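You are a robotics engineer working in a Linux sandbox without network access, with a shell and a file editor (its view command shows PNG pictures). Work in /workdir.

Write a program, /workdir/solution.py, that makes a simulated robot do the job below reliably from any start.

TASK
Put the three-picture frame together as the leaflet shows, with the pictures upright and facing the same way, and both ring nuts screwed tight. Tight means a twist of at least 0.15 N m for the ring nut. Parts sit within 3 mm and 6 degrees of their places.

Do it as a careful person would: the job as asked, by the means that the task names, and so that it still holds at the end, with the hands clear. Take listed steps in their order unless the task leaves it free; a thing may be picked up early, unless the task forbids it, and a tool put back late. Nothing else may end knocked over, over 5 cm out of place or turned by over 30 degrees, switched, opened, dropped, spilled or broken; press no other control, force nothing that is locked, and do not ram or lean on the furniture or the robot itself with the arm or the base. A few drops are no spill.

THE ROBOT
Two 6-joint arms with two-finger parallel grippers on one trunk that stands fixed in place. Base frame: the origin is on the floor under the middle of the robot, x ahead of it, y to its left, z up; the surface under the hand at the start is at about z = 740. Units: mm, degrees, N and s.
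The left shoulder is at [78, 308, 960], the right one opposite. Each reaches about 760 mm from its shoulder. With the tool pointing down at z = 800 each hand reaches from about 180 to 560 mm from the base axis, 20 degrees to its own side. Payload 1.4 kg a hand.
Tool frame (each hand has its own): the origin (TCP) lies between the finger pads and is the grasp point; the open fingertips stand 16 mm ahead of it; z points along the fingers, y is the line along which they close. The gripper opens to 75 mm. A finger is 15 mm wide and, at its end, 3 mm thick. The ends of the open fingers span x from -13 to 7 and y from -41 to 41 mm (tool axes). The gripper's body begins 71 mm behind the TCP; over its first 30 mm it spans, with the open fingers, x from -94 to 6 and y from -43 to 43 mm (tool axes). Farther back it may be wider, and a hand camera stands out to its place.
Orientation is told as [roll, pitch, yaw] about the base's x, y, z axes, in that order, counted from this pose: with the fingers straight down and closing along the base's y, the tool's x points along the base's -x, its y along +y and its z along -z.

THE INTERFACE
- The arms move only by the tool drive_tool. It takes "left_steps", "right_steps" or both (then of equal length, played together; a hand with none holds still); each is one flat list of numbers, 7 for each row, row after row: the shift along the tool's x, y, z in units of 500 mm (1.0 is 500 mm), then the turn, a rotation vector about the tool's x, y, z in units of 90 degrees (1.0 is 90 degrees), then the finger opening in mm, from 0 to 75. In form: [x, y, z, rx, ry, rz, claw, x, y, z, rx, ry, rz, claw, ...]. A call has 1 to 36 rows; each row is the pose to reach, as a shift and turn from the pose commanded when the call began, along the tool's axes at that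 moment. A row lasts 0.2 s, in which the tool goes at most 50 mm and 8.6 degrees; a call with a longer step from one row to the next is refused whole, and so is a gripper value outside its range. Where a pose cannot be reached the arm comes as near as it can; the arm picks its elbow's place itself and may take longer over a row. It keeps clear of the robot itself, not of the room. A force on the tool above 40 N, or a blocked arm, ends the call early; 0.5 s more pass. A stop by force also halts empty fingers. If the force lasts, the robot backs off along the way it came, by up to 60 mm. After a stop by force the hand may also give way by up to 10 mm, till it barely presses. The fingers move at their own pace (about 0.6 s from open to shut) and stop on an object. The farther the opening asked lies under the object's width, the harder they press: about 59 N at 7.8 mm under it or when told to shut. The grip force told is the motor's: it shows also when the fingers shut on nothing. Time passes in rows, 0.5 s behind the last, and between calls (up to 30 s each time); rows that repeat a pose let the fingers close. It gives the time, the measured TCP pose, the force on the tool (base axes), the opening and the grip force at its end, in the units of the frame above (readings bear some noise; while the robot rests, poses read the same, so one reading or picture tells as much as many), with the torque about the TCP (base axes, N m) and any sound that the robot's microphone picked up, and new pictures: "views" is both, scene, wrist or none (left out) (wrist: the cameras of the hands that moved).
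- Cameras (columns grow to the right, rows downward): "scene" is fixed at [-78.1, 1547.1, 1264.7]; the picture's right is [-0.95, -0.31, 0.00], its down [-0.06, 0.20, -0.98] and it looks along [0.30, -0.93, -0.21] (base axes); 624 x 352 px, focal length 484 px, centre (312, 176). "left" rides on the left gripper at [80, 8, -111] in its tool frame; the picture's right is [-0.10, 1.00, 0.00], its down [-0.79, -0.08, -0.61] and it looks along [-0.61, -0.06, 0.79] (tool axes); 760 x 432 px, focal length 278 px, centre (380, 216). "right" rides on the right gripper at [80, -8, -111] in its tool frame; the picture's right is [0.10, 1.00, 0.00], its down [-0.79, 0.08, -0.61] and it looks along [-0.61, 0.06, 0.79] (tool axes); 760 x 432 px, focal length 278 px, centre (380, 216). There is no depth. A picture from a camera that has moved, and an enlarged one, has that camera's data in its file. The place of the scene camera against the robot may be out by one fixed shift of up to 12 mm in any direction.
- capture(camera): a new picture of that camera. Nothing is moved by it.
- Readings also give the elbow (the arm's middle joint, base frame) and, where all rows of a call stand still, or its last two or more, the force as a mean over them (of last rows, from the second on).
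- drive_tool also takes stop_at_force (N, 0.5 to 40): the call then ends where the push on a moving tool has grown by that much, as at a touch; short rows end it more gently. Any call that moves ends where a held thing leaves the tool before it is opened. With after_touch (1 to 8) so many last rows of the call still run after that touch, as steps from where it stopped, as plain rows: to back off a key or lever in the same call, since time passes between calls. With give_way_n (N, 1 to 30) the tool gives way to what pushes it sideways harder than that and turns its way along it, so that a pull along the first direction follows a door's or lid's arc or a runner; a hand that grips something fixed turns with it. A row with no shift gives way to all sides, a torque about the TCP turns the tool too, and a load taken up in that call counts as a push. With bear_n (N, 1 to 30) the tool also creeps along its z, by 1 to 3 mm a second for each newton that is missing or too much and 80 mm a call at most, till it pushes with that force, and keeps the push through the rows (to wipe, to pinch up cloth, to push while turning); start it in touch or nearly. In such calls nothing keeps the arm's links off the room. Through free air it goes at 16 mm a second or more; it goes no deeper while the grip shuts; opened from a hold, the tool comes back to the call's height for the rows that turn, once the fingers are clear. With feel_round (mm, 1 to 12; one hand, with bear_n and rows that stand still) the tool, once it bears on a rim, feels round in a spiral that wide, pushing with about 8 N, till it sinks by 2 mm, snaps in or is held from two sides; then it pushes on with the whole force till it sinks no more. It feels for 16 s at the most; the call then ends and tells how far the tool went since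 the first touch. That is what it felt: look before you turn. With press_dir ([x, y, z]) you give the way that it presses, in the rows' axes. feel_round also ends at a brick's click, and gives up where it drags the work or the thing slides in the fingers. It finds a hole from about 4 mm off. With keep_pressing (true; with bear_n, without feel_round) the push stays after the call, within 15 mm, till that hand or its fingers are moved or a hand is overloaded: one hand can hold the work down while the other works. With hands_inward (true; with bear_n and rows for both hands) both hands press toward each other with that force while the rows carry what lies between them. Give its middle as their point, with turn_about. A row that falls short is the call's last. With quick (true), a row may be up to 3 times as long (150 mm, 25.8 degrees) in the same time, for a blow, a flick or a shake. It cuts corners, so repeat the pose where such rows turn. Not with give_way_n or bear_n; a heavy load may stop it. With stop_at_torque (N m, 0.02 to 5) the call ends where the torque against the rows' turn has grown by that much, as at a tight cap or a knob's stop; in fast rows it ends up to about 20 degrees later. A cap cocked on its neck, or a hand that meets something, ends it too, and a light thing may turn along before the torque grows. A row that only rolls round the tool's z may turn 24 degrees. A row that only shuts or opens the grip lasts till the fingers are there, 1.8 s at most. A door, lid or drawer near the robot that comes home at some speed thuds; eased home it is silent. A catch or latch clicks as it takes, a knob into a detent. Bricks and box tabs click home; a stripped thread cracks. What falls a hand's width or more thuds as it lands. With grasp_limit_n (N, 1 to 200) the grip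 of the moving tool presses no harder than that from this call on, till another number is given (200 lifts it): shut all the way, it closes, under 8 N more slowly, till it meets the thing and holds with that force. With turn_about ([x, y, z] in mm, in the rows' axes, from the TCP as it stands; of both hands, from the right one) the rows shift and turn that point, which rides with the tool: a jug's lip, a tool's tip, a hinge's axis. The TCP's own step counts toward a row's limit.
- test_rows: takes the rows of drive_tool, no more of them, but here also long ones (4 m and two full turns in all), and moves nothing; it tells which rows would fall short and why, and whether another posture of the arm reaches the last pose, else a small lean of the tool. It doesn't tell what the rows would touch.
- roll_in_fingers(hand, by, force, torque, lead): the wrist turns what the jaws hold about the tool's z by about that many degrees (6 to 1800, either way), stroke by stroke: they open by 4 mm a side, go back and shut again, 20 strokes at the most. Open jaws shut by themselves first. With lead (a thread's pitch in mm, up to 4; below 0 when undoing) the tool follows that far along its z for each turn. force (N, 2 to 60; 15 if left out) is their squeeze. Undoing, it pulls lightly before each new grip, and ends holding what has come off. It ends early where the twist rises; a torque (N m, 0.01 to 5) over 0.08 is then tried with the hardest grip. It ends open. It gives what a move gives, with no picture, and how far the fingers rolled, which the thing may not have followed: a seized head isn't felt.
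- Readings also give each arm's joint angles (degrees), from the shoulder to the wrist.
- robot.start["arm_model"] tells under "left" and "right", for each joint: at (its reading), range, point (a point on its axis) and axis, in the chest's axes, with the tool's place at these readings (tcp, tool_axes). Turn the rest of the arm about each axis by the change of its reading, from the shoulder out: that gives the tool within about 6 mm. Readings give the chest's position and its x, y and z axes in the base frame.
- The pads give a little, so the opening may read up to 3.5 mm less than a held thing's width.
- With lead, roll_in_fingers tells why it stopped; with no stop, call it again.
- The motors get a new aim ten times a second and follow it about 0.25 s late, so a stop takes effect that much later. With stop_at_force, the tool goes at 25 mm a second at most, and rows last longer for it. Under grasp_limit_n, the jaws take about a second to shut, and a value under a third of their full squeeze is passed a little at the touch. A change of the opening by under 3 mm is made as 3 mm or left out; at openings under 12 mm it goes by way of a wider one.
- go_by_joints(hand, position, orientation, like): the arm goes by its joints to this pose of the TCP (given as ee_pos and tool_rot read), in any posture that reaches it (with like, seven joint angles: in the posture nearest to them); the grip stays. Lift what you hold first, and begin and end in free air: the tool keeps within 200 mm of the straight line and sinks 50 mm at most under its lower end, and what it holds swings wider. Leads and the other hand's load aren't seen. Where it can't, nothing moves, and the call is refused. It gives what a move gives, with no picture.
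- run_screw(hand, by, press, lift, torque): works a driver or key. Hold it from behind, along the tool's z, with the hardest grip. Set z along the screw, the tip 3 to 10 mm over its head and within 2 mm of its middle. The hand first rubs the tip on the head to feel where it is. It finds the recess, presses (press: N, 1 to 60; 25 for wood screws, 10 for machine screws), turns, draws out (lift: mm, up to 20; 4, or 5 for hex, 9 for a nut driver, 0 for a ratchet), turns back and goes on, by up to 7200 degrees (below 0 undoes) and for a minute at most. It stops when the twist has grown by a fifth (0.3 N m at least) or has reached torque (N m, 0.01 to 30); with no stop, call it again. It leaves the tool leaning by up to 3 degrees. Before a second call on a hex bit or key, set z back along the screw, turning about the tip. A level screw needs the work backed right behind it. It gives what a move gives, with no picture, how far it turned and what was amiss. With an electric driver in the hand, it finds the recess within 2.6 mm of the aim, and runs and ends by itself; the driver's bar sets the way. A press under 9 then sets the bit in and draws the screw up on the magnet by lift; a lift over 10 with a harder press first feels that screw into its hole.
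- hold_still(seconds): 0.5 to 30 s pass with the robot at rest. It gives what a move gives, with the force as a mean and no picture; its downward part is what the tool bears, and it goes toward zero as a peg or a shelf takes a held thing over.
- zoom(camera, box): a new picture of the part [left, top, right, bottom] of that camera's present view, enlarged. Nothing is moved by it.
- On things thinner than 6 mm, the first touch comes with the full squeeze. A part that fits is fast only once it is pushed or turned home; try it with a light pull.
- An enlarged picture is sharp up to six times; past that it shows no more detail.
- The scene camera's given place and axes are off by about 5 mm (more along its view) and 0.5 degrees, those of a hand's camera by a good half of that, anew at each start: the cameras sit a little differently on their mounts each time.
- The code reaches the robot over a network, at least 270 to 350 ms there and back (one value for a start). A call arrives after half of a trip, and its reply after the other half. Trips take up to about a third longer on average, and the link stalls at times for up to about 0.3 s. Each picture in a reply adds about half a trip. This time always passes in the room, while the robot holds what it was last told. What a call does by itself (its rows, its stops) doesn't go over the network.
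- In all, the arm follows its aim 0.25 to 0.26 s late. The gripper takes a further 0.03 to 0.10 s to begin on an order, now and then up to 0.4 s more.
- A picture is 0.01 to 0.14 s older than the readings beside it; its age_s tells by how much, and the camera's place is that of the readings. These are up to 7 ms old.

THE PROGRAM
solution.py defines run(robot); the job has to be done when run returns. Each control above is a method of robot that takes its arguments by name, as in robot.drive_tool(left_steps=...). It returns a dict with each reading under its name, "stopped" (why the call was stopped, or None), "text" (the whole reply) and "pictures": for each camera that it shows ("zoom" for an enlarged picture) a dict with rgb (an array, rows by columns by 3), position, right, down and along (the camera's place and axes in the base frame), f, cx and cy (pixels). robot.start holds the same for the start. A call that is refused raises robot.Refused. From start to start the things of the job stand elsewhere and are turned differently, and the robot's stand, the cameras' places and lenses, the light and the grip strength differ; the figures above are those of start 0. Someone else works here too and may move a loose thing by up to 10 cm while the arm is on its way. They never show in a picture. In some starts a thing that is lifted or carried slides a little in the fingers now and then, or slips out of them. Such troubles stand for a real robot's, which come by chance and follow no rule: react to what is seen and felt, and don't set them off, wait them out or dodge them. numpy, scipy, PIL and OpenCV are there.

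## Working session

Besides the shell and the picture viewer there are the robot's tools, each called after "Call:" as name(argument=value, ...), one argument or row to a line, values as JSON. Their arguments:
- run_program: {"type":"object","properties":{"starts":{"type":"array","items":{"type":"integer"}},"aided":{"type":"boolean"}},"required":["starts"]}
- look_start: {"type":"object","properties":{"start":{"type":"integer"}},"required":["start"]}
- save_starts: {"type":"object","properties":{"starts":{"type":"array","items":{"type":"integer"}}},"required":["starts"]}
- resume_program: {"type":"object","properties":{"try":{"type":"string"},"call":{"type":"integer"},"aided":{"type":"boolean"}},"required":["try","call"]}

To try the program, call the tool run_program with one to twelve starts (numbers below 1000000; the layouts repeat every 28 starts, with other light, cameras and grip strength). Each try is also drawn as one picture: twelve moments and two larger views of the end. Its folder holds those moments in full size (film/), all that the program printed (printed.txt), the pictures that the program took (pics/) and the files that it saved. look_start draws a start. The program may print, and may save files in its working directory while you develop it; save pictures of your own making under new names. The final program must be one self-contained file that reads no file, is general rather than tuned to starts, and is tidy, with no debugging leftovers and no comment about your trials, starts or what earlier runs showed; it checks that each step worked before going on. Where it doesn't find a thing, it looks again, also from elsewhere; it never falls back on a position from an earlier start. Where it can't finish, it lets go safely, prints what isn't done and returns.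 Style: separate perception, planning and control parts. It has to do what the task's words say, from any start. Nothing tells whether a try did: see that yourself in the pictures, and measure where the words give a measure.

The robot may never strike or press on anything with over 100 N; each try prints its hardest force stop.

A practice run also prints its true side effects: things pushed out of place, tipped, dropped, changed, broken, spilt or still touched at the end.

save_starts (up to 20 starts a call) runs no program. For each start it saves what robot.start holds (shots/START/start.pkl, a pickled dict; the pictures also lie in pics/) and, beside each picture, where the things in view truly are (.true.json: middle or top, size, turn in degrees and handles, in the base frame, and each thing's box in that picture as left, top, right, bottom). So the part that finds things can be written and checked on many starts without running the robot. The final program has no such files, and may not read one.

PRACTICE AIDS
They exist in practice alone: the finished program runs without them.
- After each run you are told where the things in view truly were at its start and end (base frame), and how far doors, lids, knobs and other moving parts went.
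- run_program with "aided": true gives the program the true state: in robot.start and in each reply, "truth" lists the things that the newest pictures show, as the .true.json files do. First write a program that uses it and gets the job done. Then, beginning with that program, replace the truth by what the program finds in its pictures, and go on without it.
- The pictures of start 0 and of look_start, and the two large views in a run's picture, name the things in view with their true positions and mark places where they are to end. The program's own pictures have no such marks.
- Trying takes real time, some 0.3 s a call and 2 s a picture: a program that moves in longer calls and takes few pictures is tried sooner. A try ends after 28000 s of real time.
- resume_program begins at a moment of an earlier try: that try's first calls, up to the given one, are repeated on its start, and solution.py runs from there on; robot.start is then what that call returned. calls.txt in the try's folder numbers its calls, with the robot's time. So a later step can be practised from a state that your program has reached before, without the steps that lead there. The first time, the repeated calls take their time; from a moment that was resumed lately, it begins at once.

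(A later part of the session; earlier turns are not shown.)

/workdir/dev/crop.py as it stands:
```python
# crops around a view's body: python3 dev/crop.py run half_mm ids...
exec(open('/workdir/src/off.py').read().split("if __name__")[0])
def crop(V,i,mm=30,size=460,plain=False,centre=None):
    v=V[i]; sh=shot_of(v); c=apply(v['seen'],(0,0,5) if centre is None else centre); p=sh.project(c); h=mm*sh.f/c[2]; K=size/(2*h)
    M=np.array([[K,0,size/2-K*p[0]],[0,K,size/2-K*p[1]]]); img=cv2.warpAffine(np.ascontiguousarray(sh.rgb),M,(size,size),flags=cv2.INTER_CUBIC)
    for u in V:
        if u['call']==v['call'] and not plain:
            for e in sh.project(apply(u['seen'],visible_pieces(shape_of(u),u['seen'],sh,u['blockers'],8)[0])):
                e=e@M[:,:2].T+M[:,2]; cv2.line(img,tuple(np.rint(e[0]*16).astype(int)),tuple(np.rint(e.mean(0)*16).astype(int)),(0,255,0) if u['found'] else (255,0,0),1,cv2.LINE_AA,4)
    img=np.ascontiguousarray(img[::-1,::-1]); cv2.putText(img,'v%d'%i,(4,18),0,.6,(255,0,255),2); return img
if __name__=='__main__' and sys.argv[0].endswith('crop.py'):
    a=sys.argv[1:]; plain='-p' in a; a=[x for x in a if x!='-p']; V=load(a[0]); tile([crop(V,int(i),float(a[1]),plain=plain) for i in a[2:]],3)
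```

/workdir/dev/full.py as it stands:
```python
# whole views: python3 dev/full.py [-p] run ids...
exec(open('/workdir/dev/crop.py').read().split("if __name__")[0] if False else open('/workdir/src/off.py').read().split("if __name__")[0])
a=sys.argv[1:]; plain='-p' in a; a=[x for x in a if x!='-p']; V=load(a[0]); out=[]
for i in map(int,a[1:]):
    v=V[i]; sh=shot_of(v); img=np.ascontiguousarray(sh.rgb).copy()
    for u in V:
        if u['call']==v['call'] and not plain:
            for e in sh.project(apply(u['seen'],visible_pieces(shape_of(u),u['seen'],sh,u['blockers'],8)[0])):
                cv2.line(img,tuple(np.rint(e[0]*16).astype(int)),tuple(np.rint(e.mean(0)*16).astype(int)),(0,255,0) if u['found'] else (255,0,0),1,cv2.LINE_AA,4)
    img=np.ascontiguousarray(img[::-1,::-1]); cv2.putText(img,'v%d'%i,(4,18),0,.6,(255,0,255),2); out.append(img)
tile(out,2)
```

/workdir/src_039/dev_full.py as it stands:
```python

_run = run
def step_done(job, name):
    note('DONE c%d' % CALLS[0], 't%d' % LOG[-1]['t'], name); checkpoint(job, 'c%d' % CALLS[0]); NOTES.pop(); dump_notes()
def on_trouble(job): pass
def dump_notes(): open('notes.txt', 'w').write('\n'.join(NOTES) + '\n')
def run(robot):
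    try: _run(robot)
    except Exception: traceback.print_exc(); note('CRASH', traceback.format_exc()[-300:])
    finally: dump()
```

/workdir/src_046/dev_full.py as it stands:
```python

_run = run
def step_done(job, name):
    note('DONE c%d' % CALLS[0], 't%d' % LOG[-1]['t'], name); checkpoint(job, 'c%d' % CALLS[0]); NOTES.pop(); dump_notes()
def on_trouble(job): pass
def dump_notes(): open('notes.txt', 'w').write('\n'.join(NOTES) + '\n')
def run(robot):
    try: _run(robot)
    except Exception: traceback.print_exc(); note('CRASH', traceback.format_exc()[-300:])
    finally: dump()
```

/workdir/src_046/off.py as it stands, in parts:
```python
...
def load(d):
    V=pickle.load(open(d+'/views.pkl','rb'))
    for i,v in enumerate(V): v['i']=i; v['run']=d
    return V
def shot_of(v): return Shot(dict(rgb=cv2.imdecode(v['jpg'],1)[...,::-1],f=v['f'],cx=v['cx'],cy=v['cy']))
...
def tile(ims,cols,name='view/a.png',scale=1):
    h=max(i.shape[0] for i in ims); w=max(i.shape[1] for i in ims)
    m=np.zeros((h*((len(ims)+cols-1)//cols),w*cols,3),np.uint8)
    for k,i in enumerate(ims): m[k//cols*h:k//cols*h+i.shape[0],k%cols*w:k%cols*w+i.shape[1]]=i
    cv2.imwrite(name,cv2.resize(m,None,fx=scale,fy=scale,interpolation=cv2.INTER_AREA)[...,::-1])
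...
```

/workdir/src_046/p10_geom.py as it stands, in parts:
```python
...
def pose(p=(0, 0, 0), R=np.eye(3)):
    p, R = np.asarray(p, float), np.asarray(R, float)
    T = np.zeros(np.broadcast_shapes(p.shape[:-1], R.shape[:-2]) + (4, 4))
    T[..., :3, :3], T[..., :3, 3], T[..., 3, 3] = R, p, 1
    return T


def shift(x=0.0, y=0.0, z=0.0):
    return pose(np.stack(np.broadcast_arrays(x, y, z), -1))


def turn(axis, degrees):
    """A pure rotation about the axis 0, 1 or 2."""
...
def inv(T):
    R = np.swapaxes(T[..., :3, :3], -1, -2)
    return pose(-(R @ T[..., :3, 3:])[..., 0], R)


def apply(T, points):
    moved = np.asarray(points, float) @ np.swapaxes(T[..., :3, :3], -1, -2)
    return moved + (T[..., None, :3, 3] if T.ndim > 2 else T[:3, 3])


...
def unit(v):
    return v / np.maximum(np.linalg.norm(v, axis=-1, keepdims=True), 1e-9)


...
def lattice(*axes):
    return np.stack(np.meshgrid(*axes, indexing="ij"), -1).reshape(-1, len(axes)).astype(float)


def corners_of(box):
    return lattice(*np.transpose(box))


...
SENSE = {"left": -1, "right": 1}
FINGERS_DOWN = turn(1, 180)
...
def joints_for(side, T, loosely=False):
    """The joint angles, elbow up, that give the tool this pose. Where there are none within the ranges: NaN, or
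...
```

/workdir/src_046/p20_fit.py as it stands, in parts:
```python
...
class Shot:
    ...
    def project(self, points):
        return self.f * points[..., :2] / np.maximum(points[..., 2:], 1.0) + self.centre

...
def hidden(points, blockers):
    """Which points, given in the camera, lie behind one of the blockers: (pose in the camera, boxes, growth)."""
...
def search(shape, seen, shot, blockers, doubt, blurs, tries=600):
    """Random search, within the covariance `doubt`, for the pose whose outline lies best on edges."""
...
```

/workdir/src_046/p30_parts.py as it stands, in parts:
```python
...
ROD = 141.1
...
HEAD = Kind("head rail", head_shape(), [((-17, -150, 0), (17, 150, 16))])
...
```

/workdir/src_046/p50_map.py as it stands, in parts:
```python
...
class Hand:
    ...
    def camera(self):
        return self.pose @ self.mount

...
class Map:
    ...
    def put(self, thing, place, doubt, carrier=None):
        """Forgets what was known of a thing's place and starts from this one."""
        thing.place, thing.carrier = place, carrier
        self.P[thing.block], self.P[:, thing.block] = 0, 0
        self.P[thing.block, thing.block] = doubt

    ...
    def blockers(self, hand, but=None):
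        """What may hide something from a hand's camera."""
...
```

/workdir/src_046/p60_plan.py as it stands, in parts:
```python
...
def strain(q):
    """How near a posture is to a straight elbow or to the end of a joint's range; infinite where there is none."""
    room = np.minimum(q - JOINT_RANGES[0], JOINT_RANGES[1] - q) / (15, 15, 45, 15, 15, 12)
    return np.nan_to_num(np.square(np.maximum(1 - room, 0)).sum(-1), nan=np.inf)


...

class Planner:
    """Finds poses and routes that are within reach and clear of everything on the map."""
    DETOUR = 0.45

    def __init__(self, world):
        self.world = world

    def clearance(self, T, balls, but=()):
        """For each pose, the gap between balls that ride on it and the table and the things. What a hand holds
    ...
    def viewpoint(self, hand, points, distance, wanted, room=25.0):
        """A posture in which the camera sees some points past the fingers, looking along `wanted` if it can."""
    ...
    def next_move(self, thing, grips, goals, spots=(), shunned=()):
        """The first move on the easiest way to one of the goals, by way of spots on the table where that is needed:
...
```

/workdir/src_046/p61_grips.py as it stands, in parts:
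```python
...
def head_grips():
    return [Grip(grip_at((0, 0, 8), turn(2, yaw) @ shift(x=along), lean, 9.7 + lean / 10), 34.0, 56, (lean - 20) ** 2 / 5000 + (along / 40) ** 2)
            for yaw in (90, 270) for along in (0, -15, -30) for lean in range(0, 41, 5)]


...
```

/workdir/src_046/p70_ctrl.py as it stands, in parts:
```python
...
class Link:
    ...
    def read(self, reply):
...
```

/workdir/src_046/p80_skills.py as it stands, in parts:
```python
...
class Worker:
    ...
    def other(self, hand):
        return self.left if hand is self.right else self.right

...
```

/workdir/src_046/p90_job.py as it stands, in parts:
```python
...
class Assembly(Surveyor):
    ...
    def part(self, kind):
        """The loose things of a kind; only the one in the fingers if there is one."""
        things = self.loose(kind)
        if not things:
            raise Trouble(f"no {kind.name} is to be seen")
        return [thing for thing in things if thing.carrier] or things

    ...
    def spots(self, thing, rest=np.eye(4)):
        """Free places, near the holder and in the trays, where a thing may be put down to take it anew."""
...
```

View /workdir/view/a.png

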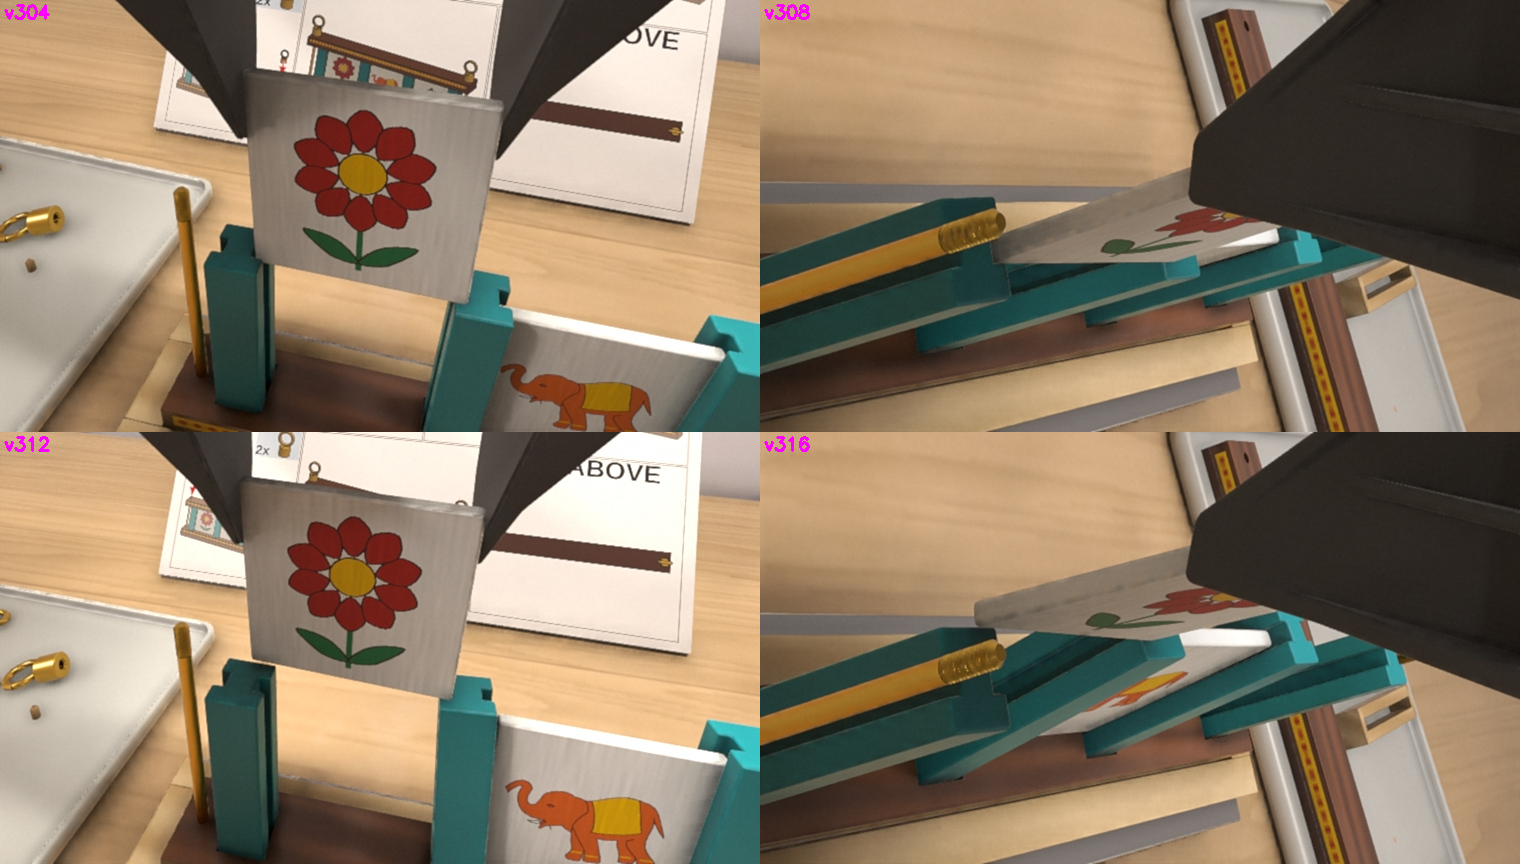

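```bash
cd /workdir && cat > /tmp/c.py <<'P'
import sys; sys.argv=['x']
exec(open('/workdir/dev/crop.py').read())
V=load('runs/047_start86')
ims=[]
for plain in (True,False):
    ims+=[crop(V,304,18,plain=plain,centre=(0,35,0)),crop(V,304,18,plain=plain,centre=(0,-35,0)),crop(V,308,18,plain=plain,centre=(0,-35,0))]
tile(ims,3)
P
python3 /tmp/c.py
```

```text
(no output)
```

View /workdir/view/a.png

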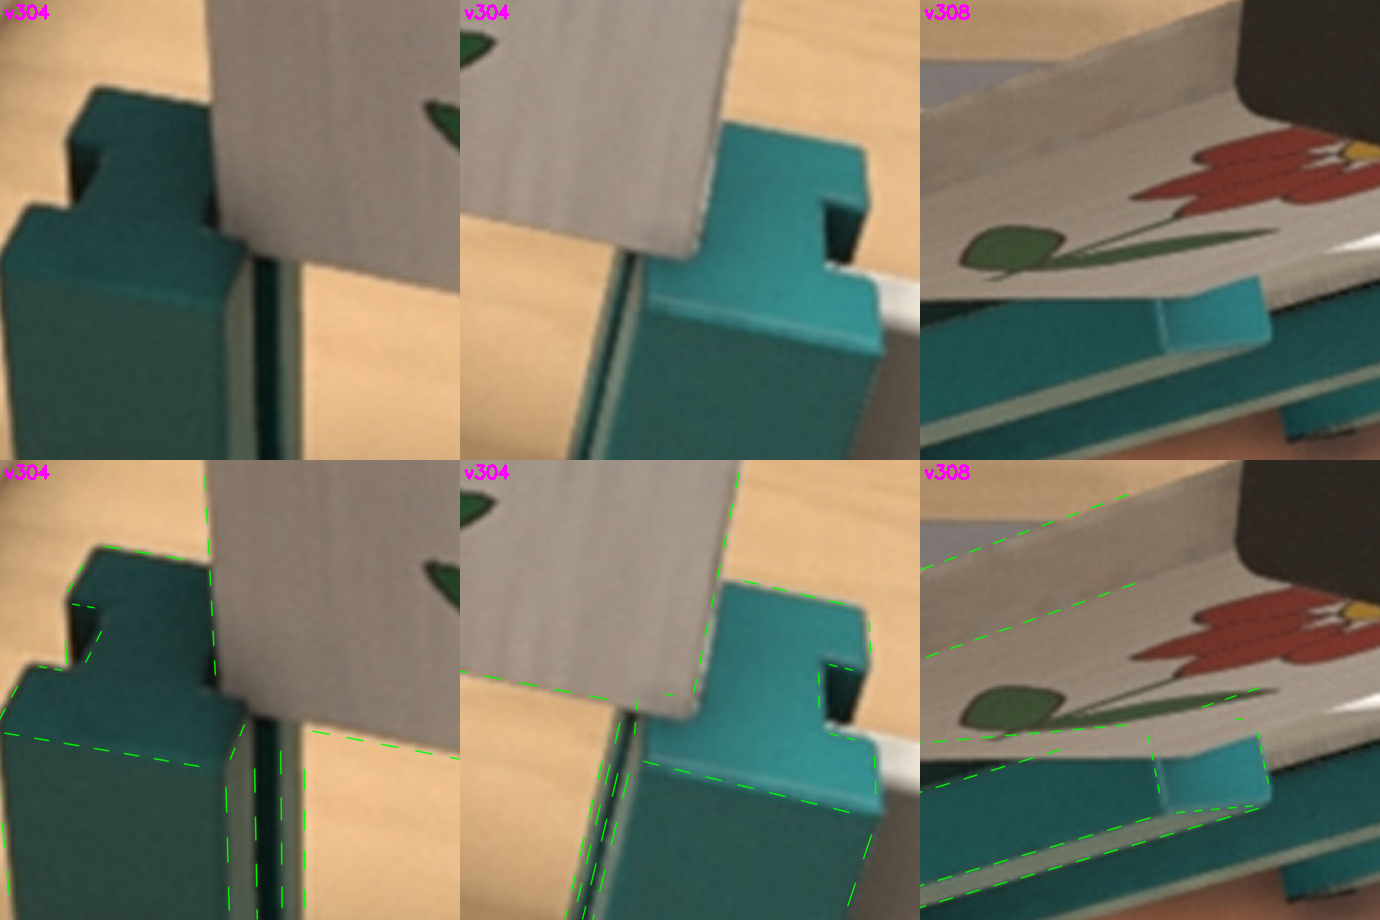

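```bash
cd /workdir && python3 dev/full.py runs/047_start93 875 877 > /dev/null; cat > /tmp/c.py <<'P'
import sys; sys.argv=['x']
exec(open('/workdir/dev/crop.py').read())
V=load('runs/047_start93')
ims=[]
for i in (875,877,363,365):
    v=V[i]; sh=shot_of(v)
    c=min(((0,s*ROD,8) for s in (-1,1)), key=lambda c: np.linalg.norm(sh.project(apply(v['seen'],c))-sh.size/2))
    ims+=[crop(V,i,32,380,plain=p,centre=c) for p in (True,False)]
tile(ims,4)
P
cp view/a.png view/b.png; python3 /tmp/c.py
```

```text
(no output)
```

View /workdir/view/a.png

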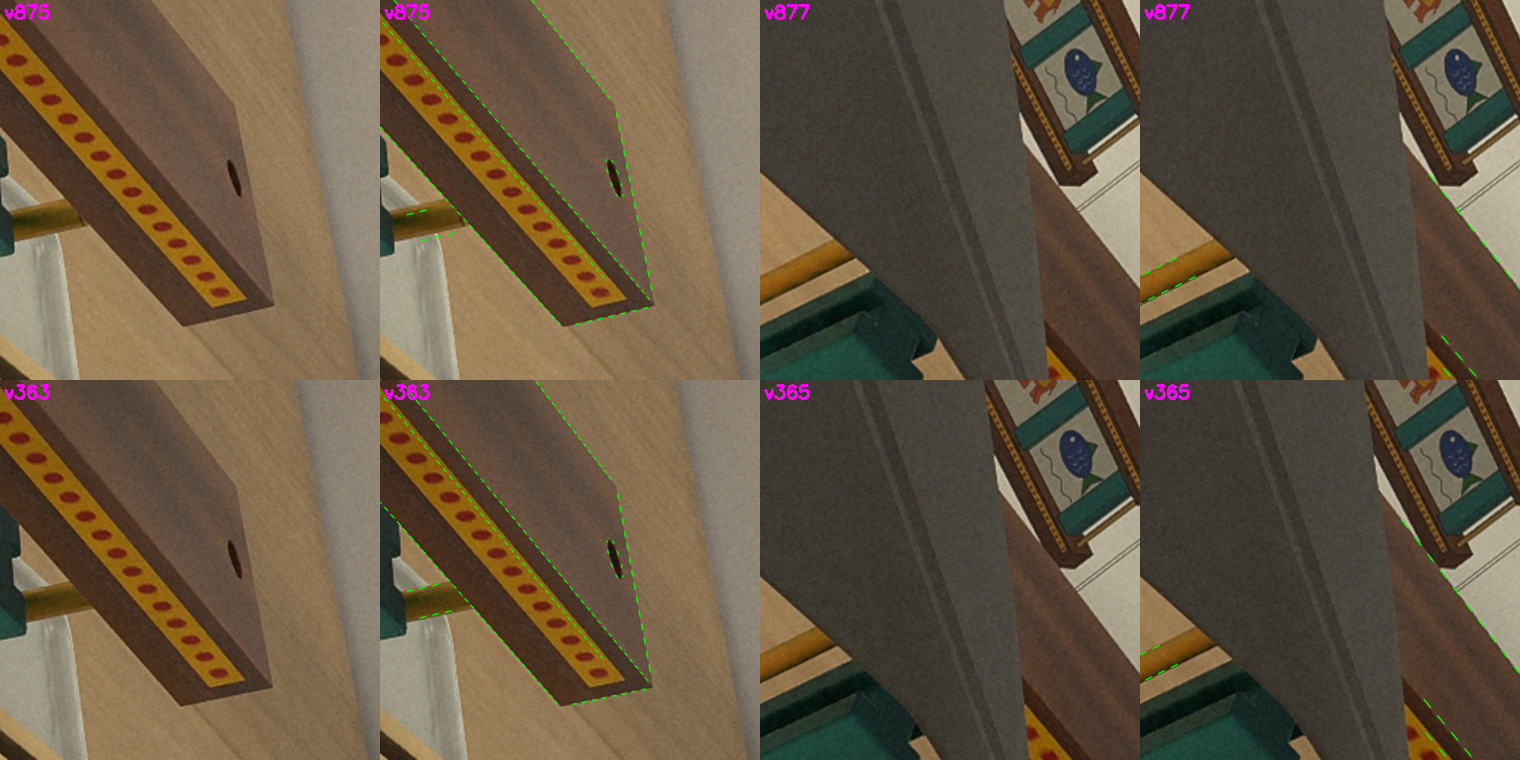

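View /workdir/view/b.png

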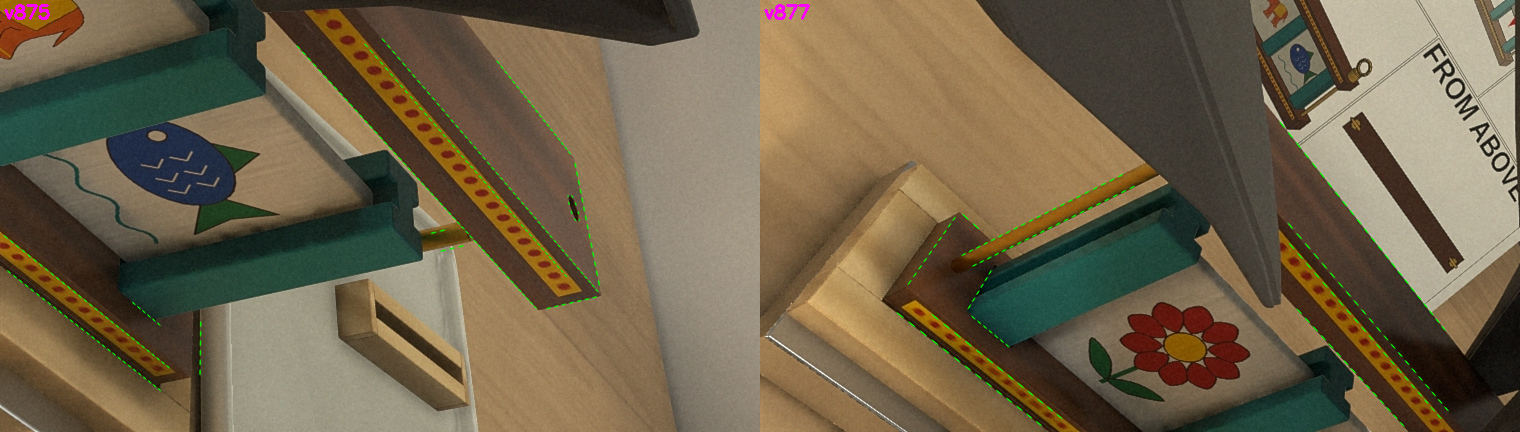

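```bash
cd /workdir && for d in runs/047_start* runs/046_start* runs/039_start* runs/038_start* runs/037_start*; do echo "$d $(awk '/take head rail/{f=1} /DONE.*head/{f=0} f' $d/notes.txt | grep -c PECK) $(awk '/take head rail/{f=1} /DONE.*head/{f=0} f' $d/notes.txt | grep 'take head\|  view' | head -3 | sed 's/ q .*//; s/miss.*//; s/take head rail//; s/view \[[^]]*\]//' | tr '\n' ' ')"; done; cat dev/ck.py; grep -n "note(" src/p60_plan.py src/p90_job.py src/p80_skills.py | cut -c1-220
```

```text
runs/047_start100 1  right     [251.17 -185.87 -127.58]    [160.26 -249.22 -159.95] 
runs/047_start101 2  right   right     [185.25 -192.21 -205.53] 
runs/047_start102 1  right     [264.30 -165.51 -130.17]    [177.44 -237.47 -159.34] 
runs/047_start84 1  right     [249.86 -189.03 -128.56]    [61.08 -284.32 -170.76] 
runs/047_start86 0 
runs/047_start89 1  right     [253.73 -135.16 -180.87]    [160.72 -268.80 -126.37] 
runs/047_start92 1  right     [264.45 -163.12 -129.46]    [150.09 -274.29 -126.48] 
runs/047_start93 26  right     [190.29 -229.61 -158.37]    [189.94 -229.23 -158.39] 
runs/047_start94 5  right     [196.72 -181.10 -205.90]    [196.19 -180.69 -205.81] 
runs/047_start97 1  right     [223.04 -143.55 -57.35]    [146.09 -276.91 -128.69] 
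runs/046_start103 1  right     [199.33 -178.55 -206.01]    [83.81 -252.55 -206.84] 
runs/046_start85 1  right     [222.95 -142.05 -58.44]    [148.64 -276.67 -126.78] 
runs/046_start87 4  right     [158.87 -248.72 -159.06]    [159.88 -248.98 -159.23] 
runs/046_start88 1  right     [220.12 -145.19 -59.21]    [138.98 -280.53 -128.73] 
runs/046_start90 1  right   left     [264.75 20.72 -49.52] 
runs/046_start96 1  right     [219.86 -145.68 -60.75]    [138.86 -277.64 -127.94] 
runs/046_start98 1  right   right     [260.29 -113.28 -181.25] 
runs/046_start99 1  right     [208.90 -212.60 -159.86]    [208.50 -212.53 -159.21] 
runs/039_start33 1  right     [180.80 -196.22 -206.13]    [179.20 -196.75 -207.47] 
runs/039_start35 1  right     [223.21 -141.36 -59.16]    [145.63 -275.07 -128.36] 
runs/039_start36 1  right     [264.71 -165.82 -128.06]    [145.84 -276.73 -127.13] 
runs/039_start37 2  right     [190.07 -229.02 -157.86]    [190.51 -228.95 -158.08] 
runs/039_start38 1  right     [196.08 -181.26 -205.54]    [183.27 -252.63 -129.01] 
runs/039_start39 1  right     [190.79 -188.29 -205.66]    [189.75 -187.82 -205.87] 
runs/039_start91 1  right     [221.26 -140.79 -58.14]    [144.12 -275.98 -129.04] 
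runs/039_start95 1  right     [239.62 -114.63 -58.39]    [175.82 -257.07 -126.59] 
runs/038_start56 1  right     [247.30 -188.81 -125.80]    [157.15 -252.80 -159.13] 
runs/038_start58 2  right     [143.32 -259.57 -159.91]    [143.33 -260.07 -160.46] 
runs/038_start60 1  right     [219.61 -147.12 -59.31]    [137.26 -280.44 -129.01] 
runs/038_start62 1  right   left     [263.75 23.66 -49.17] 
runs/038_start63 1  right     [222.75 -143.93 -58.21]    [83.27 -279.50 -171.18] 
runs/038_start67 1  right     [237.23 -115.96 -57.82]    [176.83 -259.18 -127.56] 
runs/038_start69 1  right     [265.00 -165.50 -130.71]    [169.38 -209.28 -204.65] 
runs/038_start73 1  right     [258.18 -127.30 -179.99]    [184.94 -193.17 -204.66] 
runs/037_start29 1  right     [264.62 -164.52 -129.74]    [169.59 -207.09 -204.92] 
runs/037_start31 1  right     [159.24 -250.91 -160.22]    [159.19 -250.79 -159.83] 
runs/037_start40 1  right     [262.98 -169.49 -126.03]    [164.52 -210.45 -206.75] 
runs/037_start42 1  right     [261.24 -114.77 -180.31]    [75.26 -256.19 -206.85] 
runs/037_start43 1  right     [208.18 -211.87 -160.09]    [80.12 -255.83 -203.24] 
runs/037_start44 1  right     [251.91 -184.50 -127.92]    [65.47 -284.93 -170.47] 
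runs/037_start46 1  right     [263.20 -169.14 -130.03]    [178.06 -239.06 -159.69] 
runs/037_start47 1  right     [190.71 -247.93 -129.82]    [85.33 -251.93 -205.36] 
import sys; _a=sys.argv; sys.argv=['x']
exec(open('/workdir/solution.py').read())
sys.argv=_a
def load(p):
    ROBOT[0]=None
    return _U(open(p,'rb')).load()[0]
src/p60_plan.py:121:        note('ROUTE short', short)
src/p60_plan.py:211:                note('   drag', heading, hand.side, costs.min(), after, rubbing, 180 - tilt_of(nut.pose @ hooks[costs.argmin()].tool))
src/p90_job.py:44:                note('TROUBLE c%d' % CALLS[0], trouble)
src/p90_job.py:159:                    note('  view', unit(point - hand.camera[:3, 3]), point - watcher.camera[:3, 3], 'q', hand.joints)
src/p90_job.py:188:                note('SETTLED', kind.name, found, offset(place, thing.place), truth_of(NAMES[kind.name], apply(thing.pose, kind.middle)))
src/p90_job.py:229:            note('    corner', stroke[-1], corner_at(), offset(foot.pose @ seat, post.pose)[3:], np.array(LOG[-1]['F']))
src/p90_job.py:249:            note('  seen', offset(foot.pose @ seat, post.pose))
src/p90_job.py:280:            note('  grooves', *gaps, *[offset(foot.pose, p.pose @ turn(2, 0 if p.place[0, 0] > 0 else 180))[3:5] for p in posts])
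src/p90_job.py:289:            note('  mouth', a, b)
src/p90_job.py:298:        note('card in', offset(foot.pose @ shift(0, y, 0), card.pose))
src/p90_job.py:312:            note('  ends', *(apply(inv(foot.pose) @ head.pose @ facing, holes) - holes))
src/p90_job.py:356:            note('  nut at', offset(foot.pose @ mouth, nut.pose))
src/p90_job.py:393:        note('swing', hand.side, yaws[0], yaws[-1], 180 - tilt_of(grip.tool))
src/p90_job.py:415:            note('  nut z %.2f' % nut.place[2, 3], 'slip %.0f' % yaw_of(inv(place) @ nut.place), len(supports), truth_of('ring nut', nut.pose[:3, 3]), truth_of('head rail', nut.pose[:3, 3]))
src/p90_job.py:427:                    note('    twist', yaws[done - 1], twist, hand.opening)
src/p80_skills.py:81:            note('  near', offset(thing.pose @ grip.tool @ shift(z=-22), hand.pose))
src/p80_skills.py:88:            note('take', thing.kind.name, hand.side, 'miss', miss)
src/p80_skills.py:94:        note('take', thing.kind.name, hand.side, 'miss', miss, 'width', hand.opening)
src/p80_skills.py:116:            note('  hook', height, hand.pose[:3, 3] - (nut.pose @ hook.tool)[:3, 3])
src/p80_skills.py:118:        note('  dragged', way, hand.pose[:3, 3] - (nut.pose @ hook.tool)[:3, 3])
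src/p80_skills.py:152:            note('put down', depth, thing.pose[:3, 3] - place[:3, 3])
src/p80_skills.py:162:                note('move', thing.kind.name, '%.2f' % move.cost, move.hand.side, 'lean %.0f' % (180 - tilt_of(move.grip.tool)), move.grip.width, move.place[:3, 3], move.final)
src/p80_skills.py:212:                note('  level', offset(base.pose @ place, thing.pose)[3:], arm.centre)
src/p80_skills.py:220:            note('  aim', trims, miss[:-1].reshape(-1, 2).ravel() * np.tile(within, len(points)), 'h %.1f' % (height + 3 * miss[-1]), offset(base.pose @ place, thing.pose)[3:])
src/p80_skills.py:229:        note('  PECK c%d' % CALLS[0], *(apply(inv(base.pose) @ thing.pose, points) - apply(place, points)))
```

```bash
cd /workdir && grep -n "def viewpoint" -A24 src/p60_plan.py | head -30; sed -n 140,170p src/p90_job.py; cat dev/sub.py; ls runs | tail -60 | tr '\n' ' '
```

```text
126:    def viewpoint(self, hand, points, distance, wanted, room=25.0):
127-        """A posture in which the camera sees some points past the fingers, looking along `wanted` if it can."""
128-        points = np.reshape(points, (-1, 3))
129-        middle, ray = points.mean(0), unit(np.array([-0.36, 0, 1]))
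130-        azimuth = np.degrees(np.arctan2(*(middle - shoulder(hand.side))[1::-1]))
131-        swing, lean, roll, far = lattice(range(-90, 91, 30), range(-10, 71, 10), range(-90, 91, 30), (1.0, 1.25, 1.6)).T
132-        R = turn(2, azimuth + swing) @ turn(1, -lean) @ turn(2, roll) @ FINGERS_DOWN
133-        poses = pose(middle) @ R @ pose(-hand.mount[:3, 3] - np.outer(distance * far, ray))
134-        q, seen = hand.joints_for(poses), apply(inv(poses @ hand.mount), points)
135-        lost = hidden(seen.reshape(-1, 3), [(inv(hand.mount), gripper_boxes(hand.opening), 2.0)]).reshape(len(poses), -1)
136-        lost |= (np.abs(seen[..., :2]) > seen[..., 2:] * (1.3, 0.73)).any(-1)
137-        cost = 0.5 * strain(q) + np.abs(q - hand.joints).max(1) / 150 + 2 * (far - 1) + 2 * lost.mean(1)
138-        cost += 3 * (1 - ((R[:, :3, :3] @ ray) @ unit(np.atleast_2d(wanted)).T).max(1))
139-        screens = [(hand.camera @ place, boxes, grow) for place, boxes, grow in self.world.blockers(hand, hand)]
140-        order = np.argsort(cost)[:np.isfinite(cost).sum()]
141-        for some in (order[k:k + 60] for k in range(0, len(order), 60)):
142-            for k in some[(self.room(hand, q[some]) > room) & (self.elbow_room(hand, q[some]) > 40)]:
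143-                back = inv(poses[k] @ hand.mount)
144-                sight = apply(back, [middle])
145-                if not hidden(sight - 30 * unit(sight), [(back @ T, boxes, grow) for T, boxes, grow in screens])[0]:
146-                    return q[k]
147-        raise Trouble(f"the {hand.side} camera cannot be brought there")
148-
149-    def effort(self, hand, places, grips, but=(), gap=3.0):
150-        """How awkward each grip is on a thing at these places (the first is where it is taken or let go), with the
    def bumped(self, hand):
        """After a touch on the frame, which has some play in its holder."""
        self.world.jolted(hand)
        self.world.put(self.foot, np.eye(4), HOLDER_PLAY, self.holder)

    def watch(self, thing, place, frames, others, sights=()):
        """Sets up two views of the place on the frame where a held thing is to go in: the holding hand's and one
        across it, or else the free hand's along two sights. Returns a function that looks from them."""
        hand, watcher = thing.carrier, self.other(thing.carrier)
        self.goal = Goal(hand, thing.kind, place, others)
        frames = [apply(self.foot.pose, corners_of(box)) for box in frames]
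        point, lookouts = np.mean(frames, (0, 1)), [] if sights else [Lookout(hand, None)]
        across = unit(np.cross(point - hand.camera[:3, 3], EZ))
        for wanted in sights or [np.array([across, -across]) - 0.4 * EZ]:
            for room in (18, 45):
                with suppress(Trouble):
                    joints = self.planner.viewpoint(watcher, frames, 270 if sights else 230, wanted, room)
                    self.go(watcher, joints)
                    lookouts.append(Lookout(watcher, joints))
                    note('  view', unit(point - hand.camera[:3, 3]), point - watcher.camera[:3, 3], 'q', hand.joints)
                    break
            shot = self.eyes[watcher].shoot()
            for body in others:
                self.eyes[watcher].fit(shot, body)
        shot = self.eyes[hand].shoot()
        for body in others:
            self.eyes[hand].fit(shot, body)
        return partial(self.check_hold, thing, *others, lookouts=lookouts, frames=frames)

    def off_goal(self, thing):
        """How many mm and degrees a part is from the place that it is being put in."""
def sub(f,*pairs):
    f='/workdir/src/'+f; s=open(f).read()
    for a,b in zip(pairs[::2],pairs[1::2]):
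        assert s.count(a)==1,(f,a,s.count(a)); s=s.replace(a,b)
    open(f,'w').write(s)
def between(f,a,b,new):
    f='/workdir/src/'+f; s=open(f).read(); i=s.index(a); j=s.index(b,i+1) if b else len(s)
    open(f,'w').write(s[:i]+new+s[j:])
035_start3 035_start5 035_start8 035_start9 036_start1 036_start12 036_start14 036_start15 036_start16 036_start18 036_start19 036_start3 037_start29 037_start31 037_start40 037_start42 037_start43 037_start44 037_start46 037_start47 038_start56 038_start58 038_start60 038_start62 038_start63 038_start67 038_start69 038_start73 039_start33 039_start35 039_start36 039_start37 039_start38 039_start39 039_start91 039_start95 040_start33 041_start33 042_start33 043_start33 044_start33 045_start33 046_start103 046_start85 046_start87 046_start88 046_start90 046_start96 046_start98 046_start99 047_start100 047_start101 047_start102 047_start84 047_start86 047_start89 047_start92 047_start93 047_start94 047_start97 
```

```bash
cd /workdir && python3 - <<'P'
import sys; sys.path.insert(0,'dev'); from sub import *
sub('p60_plan.py',
'''    def viewpoint(self, hand, points, distance, wanted, room=25.0):
        """A posture in which the camera sees some points past the fingers, looking along `wanted` if it can."""''',
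'''    def viewpoint(self, hand, points, distance, wanted, room=25.0, unlike=None):
        """A posture in which the camera sees some points past the fingers, looking along `wanted` if it can, and
        well away from the direction `unlike`."""''',
'''        cost = 0.5 * strain(q) + np.abs(q - hand.joints).max(1) / 150 + 2 * (far - 1) + 2 * lost.mean(1)
        cost += 3 * (1 - ((R[:, :3, :3] @ ray) @ unit(np.atleast_2d(wanted)).T).max(1))
''','''        cost = 0.5 * strain(q) + np.abs(q - hand.joints).max(1) / 150 + 2 * (far - 1) + LOSTW[0] * lost.mean(1)
        sights = R[:, :3, :3] @ ray
        cost += 3 * (1 - (sights @ unit(np.atleast_2d(wanted)).T).max(1))
        if unlike is not None:
            cost += 30 * np.maximum(sights @ unit(unlike) - 0.9, 0)
''',
'''class Planner:''','''LOSTW = [2]
class Planner:''')
P
./mk.sh src/dev_truth.py src/dev_full.py
cat > dev/headview.py <<'P'
exec(open('dev/ck.py').read())
import glob, re
from multiprocessing import Pool
def one(d):
    m=re.search(r'DONE c(\d+) t\d+ picture 3',open(d+'/notes.txt').read())
    if not m: return ''
    out=d[5:]
    for w,un in ((2,False),(2,True),(6,True)):
        try: j=load(d+'/c%s.pkl'%m.group(1))
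        except Exception as e: return d+' '+str(e)
        LOSTW[0]=w
        foot,head=j.foot,j.part(HEAD)[0]
        mv=j.planner.next_move(head,head_grips(),[foot.pose@shift(z=np.array([70,120]))@turn(2,yaw) for yaw in (0,180)],j.spots(head))
        if not mv.final: return d+' two-step'
        hand=mv.hand; wt=j.other(hand); facing=turn(2,0 if (inv(foot.pose)@mv.place)[0,0]>0 else 180)
        j.world.put(head,inv(mv.grip.tool),np.eye(6),hand); hand.opening=33.6
        hand.reading=hand.joints_for(foot.pose@shift(z=121)@facing@mv.grip.tool)
        wt.reading=joints_for(wt.side,shift(260,-430*SENSE[wt.side],1000)@FINGERS_DOWN)
        side=-SENSE[hand.side]
        frames=[apply(foot.pose,corners_of(((-17,y-25,0),(17,y+25,125)))) for y in (-125,125)]; point=np.mean(frames,(0,1))
        ends=apply(foot.pose,lattice((-17,17),(-150,150),(104,120)))
        unlike=None; dirs=[]; txt=''
        for wanted in [(1,0.7*side,-0.5),(-0.35,side,-0.6)]:
            q=j.planner.viewpoint(wt,frames,270,wanted,18,unlike); wt.reading=q; s=point-wt.camera[:3,3]; dirs.append(unit(s))
            if un: unlike=s
            seen=apply(inv(wt.camera),ends); lost=hidden(seen,j.world.blockers(wt,head))|(np.abs(seen[:,:2])>seen[:,2:]*(1.3,.73)).any(-1)
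            l=lost.reshape(2,2,2).sum((0,2))
            txt+=' %d/%d s%.1f d%d'%(l[0],l[1],strain(q),np.linalg.norm(s))
        out+=' |%s a%2d'%(txt,np.degrees(np.arccos(min(1,dirs[0]@dirs[1]))))
    return out+' op%d'%wt.opening
with Pool(4) as p:
    for r in p.map(one,sorted(glob.glob('runs/04[67]_start*'))): print(r)
P
nproc; time python3 dev/headview.py
```

```text
2
046_start103 | 0/0 s0.0 d337 3/0 s0.3 d338 a23 | 0/0 s0.0 d337 3/0 s0.3 d338 a23 | 0/0 s0.0 d337 3/0 s0.3 d338 a23 op29
046_start85 | 0/0 s0.1 d269 0/0 s0.0 d337 a29 | 0/0 s0.1 d269 0/0 s0.0 d337 a29 | 0/0 s0.0 d337 0/0 s0.0 d337 a27 op29
046_start87 | 0/0 s0.0 d337 0/0 s0.0 d337 a 0 | 0/0 s0.0 d337 0/3 s0.2 d337 a27 | 0/1 s0.2 d337 1/0 s0.1 d432 a28 op29
046_start88 | 0/0 s0.0 d269 1/0 s0.0 d337 a29 | 0/0 s0.0 d269 1/0 s0.0 d337 a29 | 0/0 s0.0 d337 0/0 s0.0 d432 a27 op29
runs/046_start90 two-step
046_start96 | 0/0 s0.0 d269 0/0 s0.0 d338 a29 | 0/0 s0.0 d269 0/0 s0.0 d338 a29 | 0/0 s0.0 d337 0/0 s0.0 d338 a27 op28
046_start98 | 0/0 s0.0 d337 3/0 s0.7 d338 a40 | 0/0 s0.0 d337 3/0 s0.7 d338 a40 | 0/0 s0.0 d337 4/0 s0.7 d338 a35 op42
046_start99 | 0/3 s0.1 d337 0/3 s0.1 d337 a 0 | 0/3 s0.1 d337 0/3 s0.4 d337 a28 | 0/0 s0.3 d337 4/0 s0.0 d432 a31 op42
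047_start100 | 0/0 s0.0 d337 0/0 s0.0 d337 a19 | 0/0 s0.0 d337 3/0 s0.0 d338 a36 | 0/0 s0.0 d337 2/2 s0.0 d338 a34 op29
047_start101 | 0/0 s0.0 d337 0/0 s0.0 d337 a 0 | 0/0 s0.0 d337 0/0 s0.1 d338 a27 | 0/0 s0.0 d337 0/0 s0.1 d338 a27 op42
047_start102 | 0/0 s0.0 d337 0/0 s0.0 d337 a 0 | 0/0 s0.0 d337 0/1 s0.1 d337 a27 | 0/0 s0.0 d337 4/0 s0.0 d432 a23 op29
047_start84 | 0/0 s0.0 d337 3/0 s0.0 d338 a36 | 0/0 s0.0 d337 3/0 s0.0 d338 a36 | 0/0 s0.0 d337 3/2 s0.0 d338 a34 op29

047_start89 | 0/0 s0.0 d337 0/0 s0.0 d337 a29 | 0/0 s0.0 d337 0/0 s0.0 d337 a29 | 0/0 s0.0 d337 0/0 s0.0 d337 a29 op42
047_start92 | 0/0 s0.0 d337 0/0 s0.0 d337 a27 | 0/0 s0.0 d337 0/0 s0.0 d337 a27 | 0/0 s0.0 d337 0/0 s0.0 d337 a30 op29
047_start93 | 0/3 s0.1 d337 0/3 s0.1 d337 a 0 | 0/3 s0.1 d337 0/3 s0.3 d337 a28 | 0/0 s0.2 d337 4/0 s0.0 d432 a31 op42
047_start94 | 0/0 s0.0 d337 0/0 s0.0 d337 a 0 | 0/0 s0.0 d337 0/0 s0.1 d338 a33 | 0/0 s0.0 d337 0/0 s0.1 d338 a33 op42
047_start97 | 0/0 s0.1 d269 0/0 s0.0 d338 a29 | 0/0 s0.1 d269 0/0 s0.0 d338 a29 | 0/0 s0.0 d337 0/0 s0.0 d338 a34 op29
real	0m6.643s
user	0m11.435s
sys	0m0.712s
```

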